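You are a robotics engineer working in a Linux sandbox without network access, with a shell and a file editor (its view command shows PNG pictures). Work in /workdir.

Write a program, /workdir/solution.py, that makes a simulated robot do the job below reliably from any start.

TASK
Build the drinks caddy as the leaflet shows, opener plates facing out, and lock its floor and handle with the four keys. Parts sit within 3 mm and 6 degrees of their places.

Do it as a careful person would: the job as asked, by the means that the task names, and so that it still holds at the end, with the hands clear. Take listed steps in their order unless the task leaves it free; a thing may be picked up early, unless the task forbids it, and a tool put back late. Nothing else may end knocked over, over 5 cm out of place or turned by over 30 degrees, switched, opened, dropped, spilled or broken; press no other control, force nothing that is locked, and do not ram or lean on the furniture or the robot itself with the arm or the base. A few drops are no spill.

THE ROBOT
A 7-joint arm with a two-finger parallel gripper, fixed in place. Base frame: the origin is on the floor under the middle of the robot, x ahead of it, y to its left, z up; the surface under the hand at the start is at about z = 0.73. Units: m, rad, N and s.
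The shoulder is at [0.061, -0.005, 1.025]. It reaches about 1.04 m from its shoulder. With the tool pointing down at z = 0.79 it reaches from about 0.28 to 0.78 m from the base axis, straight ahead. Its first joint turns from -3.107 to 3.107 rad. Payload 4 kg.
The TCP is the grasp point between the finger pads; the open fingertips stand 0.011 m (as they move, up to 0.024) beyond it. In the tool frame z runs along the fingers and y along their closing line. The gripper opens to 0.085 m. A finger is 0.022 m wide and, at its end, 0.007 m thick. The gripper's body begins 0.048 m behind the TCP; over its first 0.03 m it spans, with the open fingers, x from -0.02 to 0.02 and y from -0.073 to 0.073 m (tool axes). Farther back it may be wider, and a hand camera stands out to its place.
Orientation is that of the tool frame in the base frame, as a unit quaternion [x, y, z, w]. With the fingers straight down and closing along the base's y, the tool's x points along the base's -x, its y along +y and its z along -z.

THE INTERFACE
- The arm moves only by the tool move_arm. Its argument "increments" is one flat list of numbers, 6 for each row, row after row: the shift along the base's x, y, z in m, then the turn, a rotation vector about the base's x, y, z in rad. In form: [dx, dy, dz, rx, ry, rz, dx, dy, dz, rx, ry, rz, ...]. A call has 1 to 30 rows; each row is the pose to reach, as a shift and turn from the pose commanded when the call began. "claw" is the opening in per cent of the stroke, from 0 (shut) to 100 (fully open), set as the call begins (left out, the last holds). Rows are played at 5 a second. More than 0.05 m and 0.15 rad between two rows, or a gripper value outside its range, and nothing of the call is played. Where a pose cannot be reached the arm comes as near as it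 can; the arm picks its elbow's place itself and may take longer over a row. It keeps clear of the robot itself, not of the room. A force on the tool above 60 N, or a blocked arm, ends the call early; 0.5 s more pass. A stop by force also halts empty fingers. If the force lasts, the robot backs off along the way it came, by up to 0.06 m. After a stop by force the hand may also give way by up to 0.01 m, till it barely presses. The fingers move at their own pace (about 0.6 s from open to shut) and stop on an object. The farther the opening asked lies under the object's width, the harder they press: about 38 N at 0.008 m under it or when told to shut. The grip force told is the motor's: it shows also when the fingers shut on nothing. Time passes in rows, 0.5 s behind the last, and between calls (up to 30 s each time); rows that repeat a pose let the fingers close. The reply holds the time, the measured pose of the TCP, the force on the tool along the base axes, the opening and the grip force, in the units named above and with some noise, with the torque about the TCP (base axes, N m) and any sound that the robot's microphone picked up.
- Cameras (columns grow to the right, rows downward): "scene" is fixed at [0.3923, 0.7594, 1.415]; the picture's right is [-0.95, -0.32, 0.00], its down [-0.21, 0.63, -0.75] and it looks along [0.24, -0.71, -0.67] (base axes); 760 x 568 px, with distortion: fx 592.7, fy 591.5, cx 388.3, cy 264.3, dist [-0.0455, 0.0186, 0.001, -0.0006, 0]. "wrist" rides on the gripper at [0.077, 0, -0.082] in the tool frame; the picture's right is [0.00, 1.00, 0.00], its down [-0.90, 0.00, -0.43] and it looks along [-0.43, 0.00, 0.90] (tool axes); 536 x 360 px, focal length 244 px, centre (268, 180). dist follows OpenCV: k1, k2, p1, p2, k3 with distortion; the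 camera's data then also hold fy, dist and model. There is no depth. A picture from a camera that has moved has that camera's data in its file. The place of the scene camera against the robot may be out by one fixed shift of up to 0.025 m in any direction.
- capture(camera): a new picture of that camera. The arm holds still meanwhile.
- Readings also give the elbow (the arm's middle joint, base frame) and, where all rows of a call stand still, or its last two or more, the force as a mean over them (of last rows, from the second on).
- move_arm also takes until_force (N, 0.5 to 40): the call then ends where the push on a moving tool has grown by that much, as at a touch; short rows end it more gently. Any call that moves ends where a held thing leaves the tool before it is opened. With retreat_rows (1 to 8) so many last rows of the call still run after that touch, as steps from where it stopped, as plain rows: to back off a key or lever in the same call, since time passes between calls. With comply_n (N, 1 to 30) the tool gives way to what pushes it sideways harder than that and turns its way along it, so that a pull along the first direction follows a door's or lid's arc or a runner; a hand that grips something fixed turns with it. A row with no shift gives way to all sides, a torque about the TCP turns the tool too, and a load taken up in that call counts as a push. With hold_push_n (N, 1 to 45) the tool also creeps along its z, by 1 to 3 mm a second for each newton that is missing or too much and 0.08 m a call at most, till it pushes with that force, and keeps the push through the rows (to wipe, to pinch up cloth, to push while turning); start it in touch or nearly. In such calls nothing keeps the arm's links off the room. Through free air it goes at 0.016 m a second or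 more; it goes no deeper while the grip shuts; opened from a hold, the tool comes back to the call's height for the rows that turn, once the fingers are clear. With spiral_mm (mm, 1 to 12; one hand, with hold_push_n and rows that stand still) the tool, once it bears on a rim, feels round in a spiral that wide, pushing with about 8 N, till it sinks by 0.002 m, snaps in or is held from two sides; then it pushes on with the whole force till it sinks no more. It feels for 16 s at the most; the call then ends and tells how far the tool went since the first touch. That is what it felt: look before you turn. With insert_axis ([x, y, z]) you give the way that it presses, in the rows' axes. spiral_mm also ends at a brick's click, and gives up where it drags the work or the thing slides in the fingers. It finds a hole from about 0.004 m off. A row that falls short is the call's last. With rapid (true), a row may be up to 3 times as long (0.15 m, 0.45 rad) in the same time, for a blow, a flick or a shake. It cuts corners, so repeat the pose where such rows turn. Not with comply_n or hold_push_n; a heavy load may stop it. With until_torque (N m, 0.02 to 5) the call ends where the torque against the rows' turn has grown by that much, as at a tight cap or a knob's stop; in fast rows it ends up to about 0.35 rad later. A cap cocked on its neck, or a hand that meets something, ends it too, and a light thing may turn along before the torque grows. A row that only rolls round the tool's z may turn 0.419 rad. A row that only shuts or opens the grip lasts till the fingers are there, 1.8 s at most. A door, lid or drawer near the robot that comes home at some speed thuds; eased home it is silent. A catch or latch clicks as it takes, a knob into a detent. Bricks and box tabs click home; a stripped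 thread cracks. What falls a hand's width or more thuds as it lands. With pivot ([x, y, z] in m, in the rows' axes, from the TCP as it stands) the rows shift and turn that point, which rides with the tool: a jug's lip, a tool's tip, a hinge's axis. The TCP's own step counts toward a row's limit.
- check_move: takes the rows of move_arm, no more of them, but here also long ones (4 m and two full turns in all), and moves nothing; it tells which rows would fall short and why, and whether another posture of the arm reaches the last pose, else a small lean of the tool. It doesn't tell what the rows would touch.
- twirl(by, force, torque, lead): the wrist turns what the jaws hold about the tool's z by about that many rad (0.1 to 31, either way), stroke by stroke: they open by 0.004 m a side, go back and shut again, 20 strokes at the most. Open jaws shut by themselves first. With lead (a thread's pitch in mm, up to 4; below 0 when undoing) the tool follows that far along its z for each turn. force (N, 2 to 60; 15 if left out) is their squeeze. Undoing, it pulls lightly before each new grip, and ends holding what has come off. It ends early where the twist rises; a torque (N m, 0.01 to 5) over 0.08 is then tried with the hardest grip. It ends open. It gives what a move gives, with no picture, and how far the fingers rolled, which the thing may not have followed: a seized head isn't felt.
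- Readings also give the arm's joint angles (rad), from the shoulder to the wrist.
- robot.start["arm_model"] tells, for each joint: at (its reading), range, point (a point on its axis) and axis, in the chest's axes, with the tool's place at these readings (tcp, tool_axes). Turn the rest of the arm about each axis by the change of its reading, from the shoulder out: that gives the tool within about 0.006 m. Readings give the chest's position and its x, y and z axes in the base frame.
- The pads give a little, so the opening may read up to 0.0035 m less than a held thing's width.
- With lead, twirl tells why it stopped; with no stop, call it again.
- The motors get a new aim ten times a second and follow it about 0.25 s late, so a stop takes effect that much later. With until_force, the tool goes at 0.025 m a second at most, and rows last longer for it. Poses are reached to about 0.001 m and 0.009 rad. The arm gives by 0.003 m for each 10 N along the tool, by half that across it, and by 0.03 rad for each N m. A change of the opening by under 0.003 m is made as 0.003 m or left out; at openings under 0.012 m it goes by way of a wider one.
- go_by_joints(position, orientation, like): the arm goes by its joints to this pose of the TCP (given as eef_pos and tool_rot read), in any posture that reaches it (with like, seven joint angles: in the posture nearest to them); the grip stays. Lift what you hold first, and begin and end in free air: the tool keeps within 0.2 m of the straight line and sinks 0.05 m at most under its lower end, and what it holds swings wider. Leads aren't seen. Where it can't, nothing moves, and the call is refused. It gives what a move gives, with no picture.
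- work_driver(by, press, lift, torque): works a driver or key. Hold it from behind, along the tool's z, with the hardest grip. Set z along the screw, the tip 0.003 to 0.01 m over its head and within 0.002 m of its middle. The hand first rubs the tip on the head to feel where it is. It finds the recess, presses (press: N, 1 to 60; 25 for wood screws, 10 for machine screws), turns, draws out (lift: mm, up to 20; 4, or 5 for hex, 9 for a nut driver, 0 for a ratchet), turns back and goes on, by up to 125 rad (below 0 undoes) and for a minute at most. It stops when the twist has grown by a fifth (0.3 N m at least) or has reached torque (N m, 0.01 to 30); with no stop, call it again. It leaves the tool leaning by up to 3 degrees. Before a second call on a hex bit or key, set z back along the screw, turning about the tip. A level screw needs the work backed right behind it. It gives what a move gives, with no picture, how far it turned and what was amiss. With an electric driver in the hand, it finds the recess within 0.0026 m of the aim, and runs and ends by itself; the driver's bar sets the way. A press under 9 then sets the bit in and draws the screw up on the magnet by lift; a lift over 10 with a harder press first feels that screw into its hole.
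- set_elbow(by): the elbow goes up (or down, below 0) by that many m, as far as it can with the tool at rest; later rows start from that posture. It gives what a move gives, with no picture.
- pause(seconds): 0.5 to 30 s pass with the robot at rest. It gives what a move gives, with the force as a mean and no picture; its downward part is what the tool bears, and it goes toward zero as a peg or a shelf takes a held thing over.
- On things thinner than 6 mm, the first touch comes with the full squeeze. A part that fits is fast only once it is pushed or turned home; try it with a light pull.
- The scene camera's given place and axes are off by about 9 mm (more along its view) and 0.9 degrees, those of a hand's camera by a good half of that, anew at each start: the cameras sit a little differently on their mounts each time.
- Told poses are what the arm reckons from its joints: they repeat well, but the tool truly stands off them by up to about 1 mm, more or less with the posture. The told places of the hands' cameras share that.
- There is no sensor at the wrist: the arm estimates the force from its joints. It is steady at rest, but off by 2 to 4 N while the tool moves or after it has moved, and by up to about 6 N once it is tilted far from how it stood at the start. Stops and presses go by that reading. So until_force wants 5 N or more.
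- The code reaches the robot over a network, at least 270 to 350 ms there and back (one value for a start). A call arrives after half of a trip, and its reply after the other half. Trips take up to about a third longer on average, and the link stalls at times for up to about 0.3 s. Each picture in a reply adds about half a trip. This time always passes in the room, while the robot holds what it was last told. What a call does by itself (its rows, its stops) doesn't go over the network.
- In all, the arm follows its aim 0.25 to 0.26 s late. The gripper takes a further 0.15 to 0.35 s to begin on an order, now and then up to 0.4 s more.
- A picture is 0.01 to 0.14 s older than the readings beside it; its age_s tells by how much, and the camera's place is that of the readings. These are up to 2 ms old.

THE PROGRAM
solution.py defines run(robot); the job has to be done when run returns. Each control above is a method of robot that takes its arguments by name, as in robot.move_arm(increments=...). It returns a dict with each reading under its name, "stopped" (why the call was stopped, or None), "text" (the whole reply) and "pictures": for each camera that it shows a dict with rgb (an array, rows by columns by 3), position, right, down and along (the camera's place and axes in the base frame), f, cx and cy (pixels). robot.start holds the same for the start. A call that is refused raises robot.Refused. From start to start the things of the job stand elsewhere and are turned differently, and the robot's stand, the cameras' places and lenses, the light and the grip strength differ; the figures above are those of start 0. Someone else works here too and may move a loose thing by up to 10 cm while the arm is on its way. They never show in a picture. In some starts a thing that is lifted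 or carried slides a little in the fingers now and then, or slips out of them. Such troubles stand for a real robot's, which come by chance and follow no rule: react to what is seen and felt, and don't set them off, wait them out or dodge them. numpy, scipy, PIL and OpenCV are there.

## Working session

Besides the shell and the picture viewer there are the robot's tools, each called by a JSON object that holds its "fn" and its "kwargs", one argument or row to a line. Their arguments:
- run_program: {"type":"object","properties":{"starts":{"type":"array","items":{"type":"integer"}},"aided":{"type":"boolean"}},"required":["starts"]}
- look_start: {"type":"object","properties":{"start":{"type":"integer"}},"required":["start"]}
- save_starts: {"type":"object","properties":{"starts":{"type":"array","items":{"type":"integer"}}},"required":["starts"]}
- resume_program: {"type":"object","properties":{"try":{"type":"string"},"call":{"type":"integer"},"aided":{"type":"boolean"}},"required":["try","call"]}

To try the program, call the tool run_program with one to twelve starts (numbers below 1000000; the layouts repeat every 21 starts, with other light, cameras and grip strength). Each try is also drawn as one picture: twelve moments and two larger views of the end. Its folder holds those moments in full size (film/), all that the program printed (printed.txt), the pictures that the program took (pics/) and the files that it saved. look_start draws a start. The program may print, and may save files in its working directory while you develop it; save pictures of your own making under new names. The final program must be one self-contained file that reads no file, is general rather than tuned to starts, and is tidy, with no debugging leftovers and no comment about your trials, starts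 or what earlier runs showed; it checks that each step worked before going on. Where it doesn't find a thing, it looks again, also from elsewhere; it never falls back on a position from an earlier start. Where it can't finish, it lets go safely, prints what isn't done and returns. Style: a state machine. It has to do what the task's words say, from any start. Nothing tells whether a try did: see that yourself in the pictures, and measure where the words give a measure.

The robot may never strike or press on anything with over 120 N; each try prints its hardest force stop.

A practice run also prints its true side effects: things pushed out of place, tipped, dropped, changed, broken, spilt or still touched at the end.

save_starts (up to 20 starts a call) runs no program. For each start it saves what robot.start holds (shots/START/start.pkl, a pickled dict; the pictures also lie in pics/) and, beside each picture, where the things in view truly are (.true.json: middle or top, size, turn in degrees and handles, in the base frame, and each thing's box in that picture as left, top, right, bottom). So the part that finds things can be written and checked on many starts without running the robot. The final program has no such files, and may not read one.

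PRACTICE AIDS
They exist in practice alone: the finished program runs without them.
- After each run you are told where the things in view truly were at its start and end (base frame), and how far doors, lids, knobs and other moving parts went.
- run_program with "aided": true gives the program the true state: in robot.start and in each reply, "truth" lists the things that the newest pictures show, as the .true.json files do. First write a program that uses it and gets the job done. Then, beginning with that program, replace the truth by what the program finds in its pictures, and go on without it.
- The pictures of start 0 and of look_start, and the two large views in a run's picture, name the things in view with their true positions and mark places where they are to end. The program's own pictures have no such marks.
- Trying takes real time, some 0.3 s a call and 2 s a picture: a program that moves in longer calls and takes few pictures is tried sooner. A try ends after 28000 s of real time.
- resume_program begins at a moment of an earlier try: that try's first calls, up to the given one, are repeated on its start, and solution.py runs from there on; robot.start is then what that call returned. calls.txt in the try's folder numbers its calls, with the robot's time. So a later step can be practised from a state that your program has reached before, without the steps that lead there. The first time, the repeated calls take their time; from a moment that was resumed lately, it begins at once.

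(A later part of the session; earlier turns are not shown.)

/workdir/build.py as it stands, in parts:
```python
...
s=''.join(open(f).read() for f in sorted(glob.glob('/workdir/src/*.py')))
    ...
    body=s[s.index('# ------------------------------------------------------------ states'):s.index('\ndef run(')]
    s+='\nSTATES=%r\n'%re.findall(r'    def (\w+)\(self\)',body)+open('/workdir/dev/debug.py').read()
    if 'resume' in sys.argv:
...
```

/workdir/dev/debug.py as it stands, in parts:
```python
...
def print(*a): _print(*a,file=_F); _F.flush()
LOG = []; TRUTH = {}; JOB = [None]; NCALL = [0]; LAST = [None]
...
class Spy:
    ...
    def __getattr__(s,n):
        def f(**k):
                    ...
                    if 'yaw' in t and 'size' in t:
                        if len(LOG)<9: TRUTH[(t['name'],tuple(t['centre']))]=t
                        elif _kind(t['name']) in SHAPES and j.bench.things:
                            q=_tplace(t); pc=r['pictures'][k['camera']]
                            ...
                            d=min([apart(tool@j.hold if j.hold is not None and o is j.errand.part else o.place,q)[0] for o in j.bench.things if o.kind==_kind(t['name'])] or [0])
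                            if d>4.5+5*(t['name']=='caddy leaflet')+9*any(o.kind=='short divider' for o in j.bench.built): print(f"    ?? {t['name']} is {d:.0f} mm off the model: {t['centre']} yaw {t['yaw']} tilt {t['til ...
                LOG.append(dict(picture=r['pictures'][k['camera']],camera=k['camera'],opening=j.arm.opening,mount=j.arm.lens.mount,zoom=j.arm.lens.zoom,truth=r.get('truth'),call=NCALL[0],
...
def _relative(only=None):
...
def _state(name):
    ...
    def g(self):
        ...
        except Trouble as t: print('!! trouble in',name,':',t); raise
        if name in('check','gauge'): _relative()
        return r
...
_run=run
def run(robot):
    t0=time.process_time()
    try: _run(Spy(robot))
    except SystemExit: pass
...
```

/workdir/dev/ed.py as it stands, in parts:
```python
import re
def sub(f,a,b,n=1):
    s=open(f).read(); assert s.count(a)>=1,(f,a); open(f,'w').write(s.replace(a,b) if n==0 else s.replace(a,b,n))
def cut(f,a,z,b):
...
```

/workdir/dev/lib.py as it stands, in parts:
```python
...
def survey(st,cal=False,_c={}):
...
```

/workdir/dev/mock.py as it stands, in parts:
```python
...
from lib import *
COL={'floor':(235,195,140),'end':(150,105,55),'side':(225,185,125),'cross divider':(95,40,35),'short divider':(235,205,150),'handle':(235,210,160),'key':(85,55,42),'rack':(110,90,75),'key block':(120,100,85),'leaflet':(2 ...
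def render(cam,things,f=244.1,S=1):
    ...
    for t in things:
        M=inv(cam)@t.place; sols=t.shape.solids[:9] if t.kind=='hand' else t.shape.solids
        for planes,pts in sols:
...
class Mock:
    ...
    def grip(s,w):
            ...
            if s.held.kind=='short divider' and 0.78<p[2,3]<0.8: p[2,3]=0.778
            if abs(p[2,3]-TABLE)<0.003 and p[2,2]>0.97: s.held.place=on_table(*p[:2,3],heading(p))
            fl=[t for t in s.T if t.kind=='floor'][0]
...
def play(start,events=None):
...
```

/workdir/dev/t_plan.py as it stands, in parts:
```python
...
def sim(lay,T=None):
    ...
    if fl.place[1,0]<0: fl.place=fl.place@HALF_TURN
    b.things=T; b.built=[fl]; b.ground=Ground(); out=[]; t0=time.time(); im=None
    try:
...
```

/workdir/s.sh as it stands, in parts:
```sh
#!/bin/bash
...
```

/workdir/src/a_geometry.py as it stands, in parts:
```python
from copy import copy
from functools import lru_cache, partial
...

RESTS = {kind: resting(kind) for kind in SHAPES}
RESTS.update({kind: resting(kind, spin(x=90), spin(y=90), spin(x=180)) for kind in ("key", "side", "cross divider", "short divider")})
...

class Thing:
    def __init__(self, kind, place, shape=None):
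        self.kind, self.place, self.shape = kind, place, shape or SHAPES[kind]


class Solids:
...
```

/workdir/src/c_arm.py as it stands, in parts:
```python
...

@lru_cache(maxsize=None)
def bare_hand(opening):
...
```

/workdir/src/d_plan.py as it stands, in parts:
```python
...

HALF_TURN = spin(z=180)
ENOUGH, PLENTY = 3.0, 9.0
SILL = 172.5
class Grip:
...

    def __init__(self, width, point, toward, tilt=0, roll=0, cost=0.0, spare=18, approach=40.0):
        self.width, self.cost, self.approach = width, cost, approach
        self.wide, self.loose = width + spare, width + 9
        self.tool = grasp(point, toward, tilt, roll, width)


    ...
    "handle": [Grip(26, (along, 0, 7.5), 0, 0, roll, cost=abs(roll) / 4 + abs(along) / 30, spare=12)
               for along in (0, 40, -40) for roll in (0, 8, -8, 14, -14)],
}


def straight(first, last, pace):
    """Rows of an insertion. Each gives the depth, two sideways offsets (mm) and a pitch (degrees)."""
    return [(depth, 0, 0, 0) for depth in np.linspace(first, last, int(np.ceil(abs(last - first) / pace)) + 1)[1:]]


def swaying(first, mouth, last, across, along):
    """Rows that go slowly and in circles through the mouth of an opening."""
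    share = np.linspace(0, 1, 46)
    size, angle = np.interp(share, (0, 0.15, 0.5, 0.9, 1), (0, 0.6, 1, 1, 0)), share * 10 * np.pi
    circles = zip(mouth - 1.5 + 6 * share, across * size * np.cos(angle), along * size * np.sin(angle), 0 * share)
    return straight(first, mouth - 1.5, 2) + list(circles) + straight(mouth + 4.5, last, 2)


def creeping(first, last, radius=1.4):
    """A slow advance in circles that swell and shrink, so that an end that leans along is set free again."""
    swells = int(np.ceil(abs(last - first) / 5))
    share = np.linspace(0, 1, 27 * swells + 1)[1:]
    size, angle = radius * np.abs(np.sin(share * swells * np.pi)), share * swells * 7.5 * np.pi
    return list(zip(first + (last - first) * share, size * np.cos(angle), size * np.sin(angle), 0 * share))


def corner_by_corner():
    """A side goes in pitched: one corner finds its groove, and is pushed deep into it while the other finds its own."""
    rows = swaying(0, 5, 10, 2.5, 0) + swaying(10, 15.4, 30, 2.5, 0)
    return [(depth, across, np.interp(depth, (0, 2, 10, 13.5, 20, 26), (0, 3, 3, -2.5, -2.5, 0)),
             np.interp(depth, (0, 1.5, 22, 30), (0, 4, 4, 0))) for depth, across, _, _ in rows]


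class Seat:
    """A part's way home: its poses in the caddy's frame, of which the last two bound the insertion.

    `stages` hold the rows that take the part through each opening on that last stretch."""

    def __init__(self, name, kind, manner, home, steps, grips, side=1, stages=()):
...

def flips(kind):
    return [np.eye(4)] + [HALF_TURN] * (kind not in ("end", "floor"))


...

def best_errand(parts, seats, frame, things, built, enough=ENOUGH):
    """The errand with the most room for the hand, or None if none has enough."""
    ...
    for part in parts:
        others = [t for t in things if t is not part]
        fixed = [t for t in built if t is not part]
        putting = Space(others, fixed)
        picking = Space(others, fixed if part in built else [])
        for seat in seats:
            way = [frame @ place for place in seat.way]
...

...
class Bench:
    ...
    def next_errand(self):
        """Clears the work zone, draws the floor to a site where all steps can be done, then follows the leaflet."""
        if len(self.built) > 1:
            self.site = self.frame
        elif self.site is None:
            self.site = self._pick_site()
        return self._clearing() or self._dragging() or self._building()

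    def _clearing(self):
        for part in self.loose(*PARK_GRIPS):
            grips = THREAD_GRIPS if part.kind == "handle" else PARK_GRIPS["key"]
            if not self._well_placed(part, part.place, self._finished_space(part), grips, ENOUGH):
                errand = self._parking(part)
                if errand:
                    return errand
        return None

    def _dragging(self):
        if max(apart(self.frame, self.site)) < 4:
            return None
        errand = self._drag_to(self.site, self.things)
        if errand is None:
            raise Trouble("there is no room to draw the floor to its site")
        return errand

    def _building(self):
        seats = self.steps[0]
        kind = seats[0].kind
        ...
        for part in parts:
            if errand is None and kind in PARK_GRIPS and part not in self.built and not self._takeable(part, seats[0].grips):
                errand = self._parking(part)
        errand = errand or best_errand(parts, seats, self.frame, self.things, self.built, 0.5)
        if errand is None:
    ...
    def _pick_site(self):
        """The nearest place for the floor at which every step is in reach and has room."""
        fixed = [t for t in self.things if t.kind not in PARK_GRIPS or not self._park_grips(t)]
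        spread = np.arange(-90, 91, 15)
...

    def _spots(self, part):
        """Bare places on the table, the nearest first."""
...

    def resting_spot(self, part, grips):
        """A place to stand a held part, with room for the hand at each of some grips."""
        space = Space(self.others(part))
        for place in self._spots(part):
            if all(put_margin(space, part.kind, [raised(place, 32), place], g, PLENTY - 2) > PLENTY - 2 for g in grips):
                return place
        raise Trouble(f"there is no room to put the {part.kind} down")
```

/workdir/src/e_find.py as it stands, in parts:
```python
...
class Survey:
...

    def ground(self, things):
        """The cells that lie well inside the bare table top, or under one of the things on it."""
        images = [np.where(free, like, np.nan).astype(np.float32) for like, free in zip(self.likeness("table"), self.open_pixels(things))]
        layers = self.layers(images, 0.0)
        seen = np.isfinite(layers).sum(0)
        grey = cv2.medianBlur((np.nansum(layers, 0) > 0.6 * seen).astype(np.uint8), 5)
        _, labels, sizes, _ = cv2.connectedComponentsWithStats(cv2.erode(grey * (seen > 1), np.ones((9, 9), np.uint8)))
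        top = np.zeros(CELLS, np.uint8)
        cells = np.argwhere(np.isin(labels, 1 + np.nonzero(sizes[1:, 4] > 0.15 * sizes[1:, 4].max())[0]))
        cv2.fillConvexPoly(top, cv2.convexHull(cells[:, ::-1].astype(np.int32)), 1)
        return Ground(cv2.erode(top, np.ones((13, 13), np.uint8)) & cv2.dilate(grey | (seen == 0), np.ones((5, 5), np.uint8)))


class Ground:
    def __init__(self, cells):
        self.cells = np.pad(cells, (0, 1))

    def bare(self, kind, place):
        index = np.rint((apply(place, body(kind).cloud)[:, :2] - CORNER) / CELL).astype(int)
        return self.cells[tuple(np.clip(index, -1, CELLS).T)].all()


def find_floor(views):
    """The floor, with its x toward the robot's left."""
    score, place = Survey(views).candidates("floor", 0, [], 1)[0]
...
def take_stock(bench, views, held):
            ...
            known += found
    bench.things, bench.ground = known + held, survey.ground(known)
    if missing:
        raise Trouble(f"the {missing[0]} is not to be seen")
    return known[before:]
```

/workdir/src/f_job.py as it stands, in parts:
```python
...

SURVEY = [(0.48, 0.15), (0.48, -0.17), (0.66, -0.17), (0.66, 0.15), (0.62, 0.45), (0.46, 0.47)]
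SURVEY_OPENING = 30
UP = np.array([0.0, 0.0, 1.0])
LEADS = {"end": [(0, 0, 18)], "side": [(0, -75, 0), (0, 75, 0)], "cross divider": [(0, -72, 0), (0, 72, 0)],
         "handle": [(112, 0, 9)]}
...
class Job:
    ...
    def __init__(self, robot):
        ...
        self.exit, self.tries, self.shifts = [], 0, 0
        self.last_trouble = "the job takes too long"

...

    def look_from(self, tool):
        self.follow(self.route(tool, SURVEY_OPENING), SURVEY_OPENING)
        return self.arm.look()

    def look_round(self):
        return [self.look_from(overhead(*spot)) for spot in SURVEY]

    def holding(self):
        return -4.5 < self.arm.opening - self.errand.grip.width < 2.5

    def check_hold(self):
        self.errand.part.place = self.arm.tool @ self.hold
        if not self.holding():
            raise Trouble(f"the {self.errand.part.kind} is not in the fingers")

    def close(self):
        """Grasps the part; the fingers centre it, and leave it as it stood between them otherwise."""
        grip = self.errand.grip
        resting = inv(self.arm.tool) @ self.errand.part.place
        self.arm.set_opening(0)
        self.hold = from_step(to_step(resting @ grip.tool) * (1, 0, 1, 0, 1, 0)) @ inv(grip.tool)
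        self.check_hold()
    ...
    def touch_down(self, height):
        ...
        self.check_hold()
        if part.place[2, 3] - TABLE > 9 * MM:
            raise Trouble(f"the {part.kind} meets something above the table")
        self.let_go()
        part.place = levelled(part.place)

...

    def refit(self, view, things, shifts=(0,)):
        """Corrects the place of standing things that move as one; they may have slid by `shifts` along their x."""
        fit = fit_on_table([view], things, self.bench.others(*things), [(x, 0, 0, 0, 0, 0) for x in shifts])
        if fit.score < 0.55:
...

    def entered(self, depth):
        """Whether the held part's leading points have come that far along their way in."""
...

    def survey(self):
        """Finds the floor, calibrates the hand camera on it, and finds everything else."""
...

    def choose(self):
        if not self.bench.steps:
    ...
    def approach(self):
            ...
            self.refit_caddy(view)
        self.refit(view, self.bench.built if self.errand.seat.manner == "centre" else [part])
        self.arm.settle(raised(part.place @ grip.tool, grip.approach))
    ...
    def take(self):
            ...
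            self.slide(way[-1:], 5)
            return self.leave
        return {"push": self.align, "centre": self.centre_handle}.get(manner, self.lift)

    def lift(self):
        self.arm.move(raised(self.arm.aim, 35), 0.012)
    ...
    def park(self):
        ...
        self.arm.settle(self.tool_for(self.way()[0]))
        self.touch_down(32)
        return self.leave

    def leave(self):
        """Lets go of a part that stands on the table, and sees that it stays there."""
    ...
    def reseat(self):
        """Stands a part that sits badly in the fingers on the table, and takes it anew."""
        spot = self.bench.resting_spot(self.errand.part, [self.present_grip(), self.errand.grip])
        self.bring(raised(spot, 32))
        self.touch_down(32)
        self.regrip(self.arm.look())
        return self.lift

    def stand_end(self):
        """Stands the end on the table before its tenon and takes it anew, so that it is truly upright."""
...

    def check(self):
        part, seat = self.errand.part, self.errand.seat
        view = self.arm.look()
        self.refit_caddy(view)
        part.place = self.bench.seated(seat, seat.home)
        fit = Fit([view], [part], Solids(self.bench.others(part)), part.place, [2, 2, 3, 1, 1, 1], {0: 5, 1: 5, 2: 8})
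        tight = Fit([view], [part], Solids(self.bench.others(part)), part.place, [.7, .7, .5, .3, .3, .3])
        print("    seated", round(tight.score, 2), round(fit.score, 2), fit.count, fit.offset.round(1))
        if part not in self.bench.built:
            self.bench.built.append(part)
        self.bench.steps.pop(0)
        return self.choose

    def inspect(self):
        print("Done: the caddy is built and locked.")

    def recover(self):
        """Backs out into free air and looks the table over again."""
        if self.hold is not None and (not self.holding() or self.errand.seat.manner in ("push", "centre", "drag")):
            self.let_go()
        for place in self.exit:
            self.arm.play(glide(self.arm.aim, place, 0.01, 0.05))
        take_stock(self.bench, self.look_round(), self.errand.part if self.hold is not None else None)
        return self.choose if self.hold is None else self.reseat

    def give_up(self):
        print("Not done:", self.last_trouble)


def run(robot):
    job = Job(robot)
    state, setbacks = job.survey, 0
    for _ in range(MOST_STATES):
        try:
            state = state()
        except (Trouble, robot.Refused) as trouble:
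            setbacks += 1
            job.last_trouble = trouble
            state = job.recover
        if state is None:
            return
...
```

```bash
cd /workdir/dev; cat > e7.py <<'EOF'
from ed import *
cut(A,'RESTS = {kind','class Thing:','''BOARDS = ("side", "cross divider", "short divider")
RESTS = {kind: resting(kind) for kind in SHAPES}
RESTS.update({kind: resting(kind, spin(x=90), spin(y=90)) for kind in BOARDS})
RESTS.update({"handle": resting("handle", spin(y=90), spin(x=90)), "key": resting("key", spin(x=90), spin(y=90), spin(x=180))})
HALF_TURN = spin(z=180)


def flips(kind):
    """The turns that leave a part the same."""
    return [np.eye(4)] + [HALF_TURN] * (kind not in ("end", "floor"))


def nearest_rest(thing):
    """The number of the rest that a thing is nearest to, and that rest's pose."""
    rests = [(k, rest @ flip) for k, rest in enumerate(RESTS[thing.kind]) for flip in flips(thing.kind)]
    return max(rests, key=lambda rest: rest[1][2, :3] @ thing.place[2, :3])


def settled(thing):
    """The pose in which a thing comes to rest on the table."""
    rest = nearest_rest(thing)[1]
    return levelled(thing.place @ inv(rest)) @ rest


''')
sub(D,'HALF_TURN = spin(z=180)\n','')
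cut(D,'def flips(kind)','@lru_cache','')
sub(D,'''    def __init__(self, width, point, toward, tilt=0, roll=0, cost=0.0, spare=18, approach=40.0):''','''    def __init__(self, width, point, toward, tilt=0, roll=0, cost=0.0, spare=18, approach=40.0, frame=np.eye(4)):''')
sub(D,'self.tool = grasp(point','self.tool = frame @ grasp(point')
sub(D,'''        self.wide, self.loose = width + spare, width + 9''','''        self.wide, self.loose = round(width + spare), round(width + 9)''')
sub(D,'''             for along in (0, 40, -40) for roll in (0, 8, -8, 14, -14)],
}
''','''             for along in (0, 40, -40) for roll in (0, 8, -8, 14, -14)],
}
SEAT_GRIPS = {"key": LOW_KEY_GRIPS, "handle": THREAD_GRIPS, "side": SIDE_GRIPS, "cross divider": CROSS_GRIPS,
              "short divider": SHORT_GRIPS}


def next_rest(kind, rest):
    """The rest that is a quarter turn nearer to upright."""
    return 0 if (kind, rest) == ("key", 2) else rest - 1


@lru_cache(maxsize=None)
def turning_grips(kind, rest):
    """Grips across the axis about which a fallen part turns to its next rest; the hand leans before and after."""
    grips, then = [], RESTS[kind][next_rest(kind, rest)][2]
    for up in [(RESTS[kind][rest] @ flip)[2] for flip in flips(kind)]:
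        frame = pose(rotation=np.c_[then[:3], np.cross(up[:3], then[:3]), up[:3]])
        points = apply(inv(frame), SHAPES[kind].solids[0][1]) / MM
        low, high = points.min(0), points.max(0)
        middle = np.maximum((low + high) / 2, high - (30, np.inf, 30))
        for tilt in (45, 35, 55):
            sin, cos = np.sin(tilt * DEG), np.cos(tilt * DEG)
            lowest = (1.5 + 11 * sin - then[3] / MM, -np.inf, 1.5 + 11 * sin - up[3] / MM)
            tip = np.maximum(middle - 8 * np.array([sin, 0, cos]), np.add(lowest, (11 * (cos - sin), 0, 0)))
            grips += [Grip(high[1] - low[1], tip, toward, tilt * sense, cost=abs(tilt - 45) / 6, spare=12, frame=frame)
                      for toward, sense in ((0, -1), (180, 1))]
    return grips


@lru_cache(maxsize=None)
def shifting_grips(kind, rest):
    """Grips from above for a fallen part that first has to go to a better spot."""
    size = np.ptp(apply(RESTS[kind][rest], body(kind).cloud), axis=0) / MM
    return [Grip(size[axis], (0, 0, max(1.5 + 11 * np.sin(abs(tilt) * DEG), size[2] - 35)), toward, tilt,
                 cost=abs(tilt) / 8 + size[axis] / 20, spare=12, frame=inv(RESTS[kind][rest]))
            for axis, toward in ((1, 0), (1, 180), (0, 90), (0, -90)) if size[axis] < 75 for tilt in (0, 20, -20)]
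''')
sub(D,'''            lowest = (1.5 + 11 * sin - then[3] / MM, -np.inf, 1.5 + 11 * sin - up[3] / MM)
            tip = np.maximum(middle - 8 * np.array([sin, 0, cos]), np.add(lowest, (11 * (cos - sin), 0, 0)))
''','''            lowest = (1.5 + 11 * cos - then[3] / MM, -np.inf, 1.5 + 11 * sin - up[3] / MM)
            tip = np.maximum(middle - 8 * np.array([sin, 0, cos]), lowest)
''')
sub(D,'''def best_errand(parts''','''def space_to_pick(part, things, built):
    """The space around a part; the hand may come close to the caddy where the part is in it."""
    inside = Solids(built).gap(body(part.kind), part.place) < 5 * MM
    return Space([t for t in things if t is not part], [t for t in built if inside and t is not part])


def best_errand(parts''')
cut(D,'        others = [t for t in things if t is not part]\n        fixed','        for seat in seats:','''        putting = Space([t for t in things if t is not part], [t for t in built if t is not part])
        picking = space_to_pick(part, things, built)
''')
sub(D,'''        if len(self.built) > 1:
            self.site = self.frame
        elif self.site is None:
            self.site = self._pick_site()
        return self._clearing() or self._dragging() or self._building()

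    def _clearing(self):
        for part in self.loose(*PARK_GRIPS):
            grips = THREAD_GRIPS if part.kind == "handle" else PARK_GRIPS["key"]
            if not self._well_placed(part, part.place, self._finished_space(part), grips, ENOUGH):
                errand = self._parking(part)
''','''        if len(self.built) > 1:
            self.site = self.frame
        elif self.site is None:
            self.site = self._pick_site()
        return self._righting() or self._clearing() or self._dragging() or self._building()

    def _righting(self):
        for part in self.loose(*SEAT_GRIPS):
            rest = nearest_rest(part)[0]
            if not rest:
                continue
            for enough in (ENOUGH, 0.5, -3):
                errand = (self._parking(part, next_rest(part.kind, rest), turning_grips(part.kind, rest), max(enough, 0.5))
                          or self._parking(part, rest, shifting_grips(part.kind, rest), enough))
                if errand:
                    return errand
            raise Trouble(f"there is no way to stand the fallen {part.kind} up")
        return None

    def _clearing(self):
        for part in self.loose(*PARK_GRIPS):
            grips = THREAD_GRIPS if part.kind == "handle" else PARK_GRIPS["key"]
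            if part.parkings < 3 and not self._well_placed(part, part.place, self._finished_space(part), grips, ENOUGH):
                errand = self._parking(part, 0, PARK_GRIPS[part.kind])
''')
sub(D,'"""Clears the work zone, draws the floor to a site where all steps can be done, then follows the leaflet."""','"""Stands up what has fallen, clears the work zone, draws the floor to a good site, then follows the leaflet."""')
sub(D,'''            if errand is None and kind in PARK_GRIPS and part not in self.built and not self._takeable(part, seats[0].grips):
                errand = self._parking(part)
''','''            if errand is None and part in self.loose(*PARK_GRIPS) and not self._takers(part, seats[0].grips):
                errand = self._parking(part, 0, PARK_GRIPS[kind])
''')
sub(D,'not self._park_grips(t)]','not self._takers(t, PARK_GRIPS[t.kind])]')
cut(D,'    def _spots(self','XXXX' if 0 else '    def resting_spot','''    def _spots(self, part, rest=0):
        """Bare places on the table, the nearest first."""
        around, spots = Solids(self.others(part)), self.ground.spots
        for x, y in spots[np.argsort(np.linalg.norm(spots - part.place[:2, 3], axis=1))]:
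            for yaw in np.arctan2(y, x) + np.array([0, 90, 180, -90, 45, -45, 135, -135]) * DEG:
                place = on_table(x, y, yaw) @ RESTS[part.kind][rest]
                if self.ground.bare(part.kind, place) and around.gap(body(part.kind), place) > 15 * MM:
                    yield place

    def _takers(self, part, grips, enough=ENOUGH):
        """Those of some grips with which a part can be taken from where it is."""
        space = space_to_pick(part, self.things, self.built)
        return [g for g in grips if any(pick_margin(space, part.place @ flip, g, enough) > enough for flip in flips(part.kind))]

    def _parking(self, part, rest, grips, enough=ENOUGH):
        """An errand that puts a part down in some rest, at a spot from which it can be taken on."""
        grips, space = self._takers(part, grips, enough), self._finished_space(part)
        later = turning_grips(part.kind, rest) if rest else SEAT_GRIPS[part.kind]
        for need in (PLENTY, ENOUGH + 2) if grips else ():
            for place in self._spots(part, rest):
                if self._well_placed(part, place, space, later, need):
                    seats = [table_seat(part.kind, inv(self.frame) @ place, grips)]
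                    errand = best_errand([part], seats, self.frame, self.things, self.built, enough)
                    if errand and self._room_for(part, place, errand.grip):
                        return errand
        return None

    def _room_for(self, part, place, grip):
        return put_margin(Space(self.others(part)), part.kind, [raised(place, 32), place], grip, ENOUGH + 2) > ENOUGH + 2

''')
cut(D,'''        space = Space(self.others(part))
        for place in self._spots(part):''','                return place','''        for place in self._spots(part, rest):
            if all(self._room_for(part, place, grip) for grip in grips):
''')
sub(D,'def resting_spot(self, part, grips):','def resting_spot(self, part, rest, grips):')
sub(A,'''        self.kind, self.place, self.shape = kind, place, shape or SHAPES[kind]
''','''        self.kind, self.place, self.shape = kind, place, shape or SHAPES[kind]
        self.parkings = 0
''')
# ground
cut(E,'    def ground(self','def find_floor','''    def ground(self, things):
        """The table top between the things on it, as far as the pictures show nothing else there."""
        images = [np.where(free, like, np.nan).astype(np.float32) for like, free in zip(self.likeness("table"), self.open_pixels(things))]
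        layers = self.layers(images, 0.0)
        grey = (np.nansum(layers, 0) >= 0.5 * np.isfinite(layers).sum(0)).astype(np.uint8)
        points = Solids([t for t in things if t.kind != "leaflet"]).cloud[:, :2]
        front = [t.place[:2, 3] for t in things if t.kind == "leaflet"]
        return Ground(cv2.medianBlur(grey, 9), points.min(0), np.vstack([points] + front).max(0))


class Ground:
    """Where things may be put down."""

    def __init__(self, cells, low, high):
        self.cells, self.low, self.high = cells, np.maximum(low, CORNER), np.minimum(high, CORNER + np.subtract(CELLS, 1) * CELL)
        self.spots = np.mgrid[low[0]:high[0]:0.02, low[1]:high[1]:0.02].reshape(2, -1).T

    def bare(self, kind, place):
        points = apply(place, body(kind).cloud)[:, :2]
        inside = (points > self.low).all() and (points < self.high).all()
        return inside and self.cells[tuple(np.rint((points - CORNER) / CELL).astype(int).T)].all()


''')
sub(E,'bench.things, bench.ground = known + held, survey.ground(known)\n    if missing:\n        raise Trouble(f"the {missing[0]} is not to be seen")\n','bench.things = known + held\n    if missing:\n        raise Trouble(f"the {missing[0]} is not to be seen")\n    bench.ground = bench.ground or survey.ground(known)\n')
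# job
cut(F,'SURVEY = [','SURVEY_OPENING','''SURVEY = [(0.48, 0.15), (0.48, -0.17), (0.66, -0.17), (0.66, 0.15), (0.62, 0.45), (0.46, 0.47)]
ELSEWHERE = [[(0.42, 0.32), (0.42, 0.0), (0.45, -0.32), (0.6, -0.3), (0.58, 0.0), (0.56, 0.3), (0.5, 0.58)],
             [(0.38, 0.45), (0.38, 0.15), (0.38, -0.15), (0.57, -0.1), (0.72, 0.0), (0.7, 0.28), (0.56, 0.52)]]
''')
cut(F,'    def look_from(self','    def holding(self','''    def look_from(self, tool):
        """A picture from a pose, or from as far above it as the hand and what it holds need."""
        held = [Thing(self.errand.part.kind, self.hold)] if self.hold is not None else []
        space = Space([t for t in self.bench.things if not held or t is not self.errand.part])
        for height in range(0, 200, 20):
            target = drawn_in(raised(tool, height))
            if min(space.gap(solids, target) for solids in [bare_hand(SURVEY_OPENING)] + [Solids([t]) for t in held]) >= Space.FAR:
                break
        self.follow(self.route(target, SURVEY_OPENING), SURVEY_OPENING)
        return self.arm.look(held)

    def look_over(self, spots, height=1.15, bearing=0, tilt=25.5):
        """Adds pictures from above some spots; a spot that the arm cannot get to is left out."""
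        for x, y in spots:
            try:
                self.views.append(self.look_from(overhead(x, y, height, bearing, tilt)))
            except Trouble:
                if np.linalg.norm(self.arm.force) > 15 or (self.hold is not None and not self.holding()):
                    raise

''')
sub(F,'''        self.last_trouble = "the job takes too long"''','''        self.views, self.searches, self.calibrated = [], 0, False
        self.last_trouble = "the job takes too long"''')
sub(F,'''        if part.place[2, 3] - TABLE > 9 * MM:''','''        if part.place[2, 3] - settled(part)[2, 3] > 9 * MM:''')
sub(F,'part.place = levelled(part.place)','part.place = settled(part)',0)
cut(F,'    def survey(self):','    def choose(self)','''    def begin(self):
        self.arm.move(raised(self.arm.tool, max(1.04 - self.arm.tool[2, 3], 0) / MM))
        self.arm.swing_to(overhead(*SURVEY[0]))
        return self.search

    def search(self):
        """Looks the table over, from other spots each time that something stays unseen."""
        self.look_over(([SURVEY] + ELSEWHERE)[self.searches % 3])
        self.searches += 1
        return self.list_things if self.bench.built else self.meet_floor

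    def meet_floor(self):
        """Finds the floor, and calibrates the hand camera on it."""
        floor = find_floor(self.views)
        for bearing, tilt in ((70, 20), (-70, 10)):
            self.look_over([floor.place[:2, 3] - (0.03, 0)], 1.12, bearing, tilt)
        if calibrate(self.views, floor, []) < 0.6:
            self.arm.lens.mount, self.arm.lens.zoom = np.eye(4), 1.0
            raise Trouble("the floor is not clearly to be seen")
        self.bench.things, self.bench.built = [floor], [floor]
        return self.list_things

    def list_things(self):
        """Finds every part; one that has fallen or was moved is looked at again from near by."""
        bench, held = self.bench, [self.errand.part] if self.hold is not None else []
        doubtful = [t for t in take_stock(bench, self.views, held) if self.calibrated or nearest_rest(t)[0]]
        for thing in doubtful:
            for bearing in (-50, 50):
                self.look_over([thing.place[:2, 3] - 0.04 * turn([0, 0, bearing * DEG])[:2, 0]], 0.95, bearing, 15)
        if doubtful:
            bench.things = bench.others(*doubtful)
            take_stock(bench, self.views, held)
        if not self.calibrated:
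            self.look_over([bench.frame[:2, 3] + (0.03, 0)], 0.95, 0, 10)
            calibrate(self.views, bench.built[0], bench.others(*bench.built))
            centre_fingers(self.views)
            self.calibrated = True
        self.views, self.searches = [], 0
        return self.reseat if held else self.choose

''')
sub(F,'''        self.refit(view, self.bench.built if self.errand.seat.manner == "centre" else [part])''','''        self.refit(view, self.bench.built if self.errand.seat.manner == "centre" else [part],
                   yaws=(0, -10, 10) if part.kind == "key" else (0,))''')
sub(F,'''    def refit(self, view, things, shifts=(0,)):
        """Corrects the place of standing things that move as one; they may have slid by `shifts` along their x."""
        fit = fit_on_table([view], things, self.bench.others(*things), [(x, 0, 0, 0, 0, 0) for x in shifts])''','''    def refit(self, view, things, shifts=(0,), yaws=(0,)):
        """Corrects the place of things that move as one; they may have slid by `shifts` along their x, or turned."""
        fit = fit_on_table([view], things, self.bench.others(*things), [(x, 0, 0, 0, 0, yaw) for x in shifts for yaw in yaws])''')
sub(F,'''            return self.leave
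        return {"push"''','''            return self.leave
        if manner == "slide" and max(apart(part.place, way[-1])) < 36:
            return self.slide_end
        return {"push"''')
sub(F,'''        self.touch_down(32)
        return self.leave
''','''        self.touch_down(32)
        self.errand.part.parkings += 1
        return self.leave
''')
sub(F,'''        spot = self.bench.resting_spot(self.errand.part, [self.present_grip(), self.errand.grip])
        self.bring(raised(spot, 32))
        self.touch_down(32)
        self.regrip''','''        if self.errand.seat.manner == "park":
            return self.set_down
        spot = self.bench.resting_spot(self.errand.part, 0, [self.present_grip(), self.errand.grip])
        self.bring(raised(spot, 32))
        self.touch_down(32)
        self.regrip''')
sub(F,'''    def stand_end(self):''','''    def set_down(self):
        """Puts the held part down at the nearest spot with room."""
        part = self.errand.part
        self.bring(raised(self.bench.resting_spot(part, nearest_rest(part)[0], [self.present_grip()]), 32))
        self.touch_down(32)
        return self.leave

    def stand_end(self):''')
cut(F,'    def check(self):','\n\ndef run(','''    def check(self):
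        """Sees that the part has stayed in its seat, if need be from above too."""
        view = self.arm.look()
        if not self.is_seated(view) and not self.is_seated(self.look_from(overhead(*self.bench.frame[:2, 3], 1.1, 40))):
            raise Trouble(f"the {self.errand.seat.name} is not in its place")
        if self.errand.part not in self.bench.built:
            self.bench.built.append(self.errand.part)
        self.bench.steps.pop(0)
        return self.choose

    def inspect(self):
        """Looks at the finished caddy from both ends; the hand stays high above it."""
        bench = self.bench
        self.look_over([apply(bench.frame, (x, 0, 0))[:2] for x in (-0.17, 0.17)], 1.14)
        amiss = [t.kind for t in bench.built
                 if Fit(self.views, [t], Solids(bench.others(t)), t.place, [2, 2, 1.5, 1, 1, 2], {0: 3, 1: 3}).score < 0.4]
        print(f"Not sure of the {', '.join(amiss)}." if amiss else "Done: the caddy is built and locked.")

    def recover(self):
        """Backs out into free air, to look the table over again."""
        if self.hold is not None:
            self.arm.set_opening(0)
            if not self.holding():
                self.bench.things = self.bench.others(*self.bench.loose(self.errand.part.kind) and [self.errand.part])
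                self.let_go()
            elif self.errand.seat.manner in ("push", "centre", "drag") or self.errand.part.place[2, 3] < TABLE + 2 * MM:
                self.let_go()
        exits, self.exit = self.exit, []
        for place in exits:
            self.arm.play(glide(self.arm.aim, place, 0.01, 0.05))
        return self.search

    def give_up(self):
        """Puts down what the hand holds, draws back, and tells what is left."""
        for action in (self.recover, self.set_down, self.recover):
            with suppress(Trouble, self.arm.robot.Refused):
                if self.hold is not None or action != self.set_down:
                    action()
        with suppress(Trouble, self.arm.robot.Refused):
            if self.hold is not None:
                self.arm.feel(-UP, [400], [4], 7)
                self.withdraw()
            self.arm.move(drawn_in(raised(self.arm.aim, max(1.04 - self.arm.aim[2, 3], 0) / MM)))
        left = ", ".join(seats[0].name for seats in self.bench.steps if seats[0].manner != "centre")
        print(f"Not done, because {self.last_trouble}. Still to be put in: {left or 'nothing'}.")
''')
sub(F,'''                self.bench.things = self.bench.others(*self.bench.loose(self.errand.part.kind) and [self.errand.part])
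''','''                self.bench.things = [t for t in self.bench.things if t is not self.errand.part or t in self.bench.built]
''')
sub(F,'''    def entered(self, depth):''','''    def is_seated(self, view):
        """Whether a picture shows the part at home; if it shows it a little off, the part's place is taken from it."""
        part, seat = self.errand.part, self.errand.seat
        with suppress(Trouble):
            self.refit_caddy(view)
        part.place = self.bench.seated(seat, seat.home)
        others = Solids(self.bench.others(part))
        snug = Fit([view], [part], others, part.place, [0.7, 0.7, 0.5, 0.3, 0.3, 0.3])
        free = max((Fit([view], [part], others, part.place, [2, 2, 3, 1, 1, 1], {0: 5, 1: 5, 2: 8}, (0, 0, z, 0, 0, 0))
                    for z in (0, 12, 24)), key=lambda fit: fit.score - 0.002 * abs(fit.offset[2]))
        print("    seated", round(snug.score, 2), round(free.score, 2), free.count, free.offset.round(1))
        if snug.score > max(0.65, free.score - 0.15) or (free.score > 0.65 and np.abs(free.offset[:3]).max() < 5):
            return True
        if free.score > 0.65:
            part.place = free.moved()[0].place
        return False

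    def entered(self, depth):''')
sub(F,'state, setbacks = job.survey, 0','state, setbacks = job.begin, 0')
sub(A,'from copy import copy','from contextlib import suppress\nfrom copy import copy')
# dev harness
sub('debug.py',"                        if len(LOG)<9: TRUTH[(t['name'],tuple(t['centre']))]=t\n                        elif _kind(t['name']) in SHAPES and j.bench.things:","                        if j.calibrated and _kind(t['name']) in SHAPES and t['tilt']>20 and t['foot_top_z'][0]<0.76: print(f\"    ?? {t['name']} lies at {t['centre']} yaw {t['yaw']} tilt {t['tilt']}\")\n                        elif j.calibrated and _kind(t['name']) in SHAPES:")
sub('debug.py',"if d>4.5+5*(","if d>4.5+6*(")
sub('debug.py',"        if name in('check','gauge'): _relative()","        if name in('check','gauge','inspect'): _relative()\n        if name=='list_things': print('    stock',[(t.kind,nearest_rest(t)[0],t.place[:3,3].round(3).tolist()) for t in self.bench.things if nearest_rest(t)[0]])")
open('lib.py','a').write('''
def stub_ground(T):
    p=Solids([t for t in T if t.kind!='leaflet']).cloud[:,:2]
    return Ground(np.ones(CELLS,np.uint8),p.min(0),np.vstack([p]+[t.place[:2,3] for t in T if t.kind=='leaflet']).max(0))
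''')
sub('t_plan.py','b.ground=Ground()','b.ground=stub_ground(T)')
sub('mock.py',"sols=t.shape.solids[:9] if t.kind=='hand' else t.shape.solids","sols=t.shape.solids[:9] if t.kind=='hand' else t.shape.solids")
sub('mock.py',"'key':(85,55,42)","'key':(90,60,50)")
sub('mock.py',"'leaflet':(225,225,220)","'leaflet':(255,250,240)")
sub('mock.py',"            if abs(p[2,3]-TABLE)<0.003 and p[2,2]>0.97: s.held.place=on_table(*p[:2,3],heading(p))","            if apart(p,settled(s.held))[0]<3: s.held.place=settled(s.held)")
EOF
python e7.py; grep -n "hand_solids" ../src/*.py *.py; OMP_NUM_THREADS=1 python t_plan.py; cd ..; python build.py; cd dev;  python mock.py 4 | uniq; cd ..; ./s.sh mock4
```

```text
e6.py:2:sub(B,'''        self.hand_solids = Solids([self.hand])
e6.py:3:        self.hand_solids.planes = self.hand_solids.planes[:9]
e6.py:14:sub(B,'self.hand_solids.hide','self.blinds.hide')
e6.py:24:sub(E,'view.hand_solids.points[:9]','view.blinds.points')
1 9 9 6 5 9 9 8 9 8 8 8 6 8 4 8 1s
2 P:handle369/7 P:key212/4 P:key40/5 P:handle412/5 9 7 6 6 8 9 6 9 5 8 8 6 8 6 8 3s
3 P:handle149/7 P:key20/6 9 9 6 6 9 9 8 9 8 8 8 6 8 6 8 1s
4 P:key19/5 P:key22/8 9 9 6 6 8 9 2 9 8 9 9 6 9 6 9 1s
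5 P:handle69/4 P:key91/4 P:key206/1 D:floor15/9 7 9 5 6 9 6 5 9 6 8 8 6 8 P:key14/3 5 8 1s
6 P:handle24/8 D:floor15/9 9 9 6 6 9 9 8 9 7 9 9 6 9 6 9 1s
7 P:key99/4 9 9 6 6 9 9 8 9 2 8 8 6 8 6 8 1s
8 P:handle180/7 P:key24/9 P:key54/8 P:key15/8 9 9 6 6 9 9 7 9 7 8 8 6 8 6 8 1s
9 P:key79/3 D:floor15/9 9 9 6 6 9 9 6 9 8 8 8 6 8 6 8 1s
10 P:handle443/5 P:key61/6 9 7 5 6 9 9 8 9 6 8 8 6 8 6 8 1s
11 P:key45/3 P:key41/7 D:floor15/9 9 9 5 6 9 8 3 9 4 8 8 7 8 5 8 1s
12 P:handle53/8 P:key136/0 P:key64/2 D:floor15/8 9 9 6 6 9 9 8 9 6 8 8 6 8 6 8 1s
13 P:handle29/8 P:key27/5 9 9 6 6 9 9 8 9 8 8 8 6 8 6 8 1s
0 P:key33/5 D:floor15/8 9 9 5 6 8 9 2 9 TROUBLE there is no way to bring the handle's first end to its place 13s
14 9 9 6 5 9 9 7 9 8 9 9 7 9 6 9 0s
15 P:handle169/8 P:key60/5 D:floor0/8 7 9 6 6 8 9 5 9 8 8 8 6 8 6 8 1s
16 P:handle178/5 P:key24/7 9 9 6 6 9 9 8 9 8 8 8 6 8 6 8 1s
18 P:key58/9 9 9 6 6 9 9 2 9 8 9 9 6 9 P:key116/3 6 9 1s
19 P:handle20/8 P:key45/4 9 9 6 6 9 9 8 9 8 8 8 6 8 6 8 1s
17 P:key88/8 P:key122/-3 D:floor15/8 9 9 6 6 8 9 7 9 TROUBLE there is no way to bring the handle's first end to its place 13s
2186 lines
MOCK hand hits 74 -0.9
MOCK hand hits 75 -0.9
MOCK hand hits 96 -0.0
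MOCK hand hits 97 -0.0
MOCK hand hits 120 -0.9
MOCK hand hits 143 -0.6
Not sure of the short divider.

mock 4 376 calls 43 s
--- mock4:  2 key-park; Lend; Rend; Lfk; Rfk; far side; near side; cross; short; !! retry short keeps sliding in fingers h1; handle; Lhk; Rhk; Not sure of short. 
```

```bash
cd /workdir; ls; wc -l src/*.py solution.py; ls dev; ls runs | tail -5
```

```text
build.py
d.sh
dev
pics
runs
s.sh
shots
solution.py
src
src_old1
start0
tab.py
   371 src/a_geometry.py
   255 src/b_vision.py
   210 src/c_arm.py
   385 src/d_plan.py
   290 src/e_find.py
   585 src/f_job.py
  2186 solution.py
  4282 total
c1.py
cal0.py
d1.py
d2.py
d3.py
debug.py
e1.py
e2.py
e3.py
e4.py
e5.py
e6.py
e7.py
e_find_stub.py
ed.py
he3.npy
lib.py
m1.py
m2.py
mock.py
mont.py
resume.py
show.py
surveys.pkl
t1.py
t2.py
t3.py
t4.py
t_cal.py
t_cal2.py
t_gap.py
t_handle.py
t_map.py
t_plan.py
t_route.py
v0.py
v1.py
x1.py
x2.py
x3.py
x4.py
x5.py
x6.py
x7.py
x8.py
x9.py
xbase.py
mock1
mock14
mock16
mock4
mock5
```

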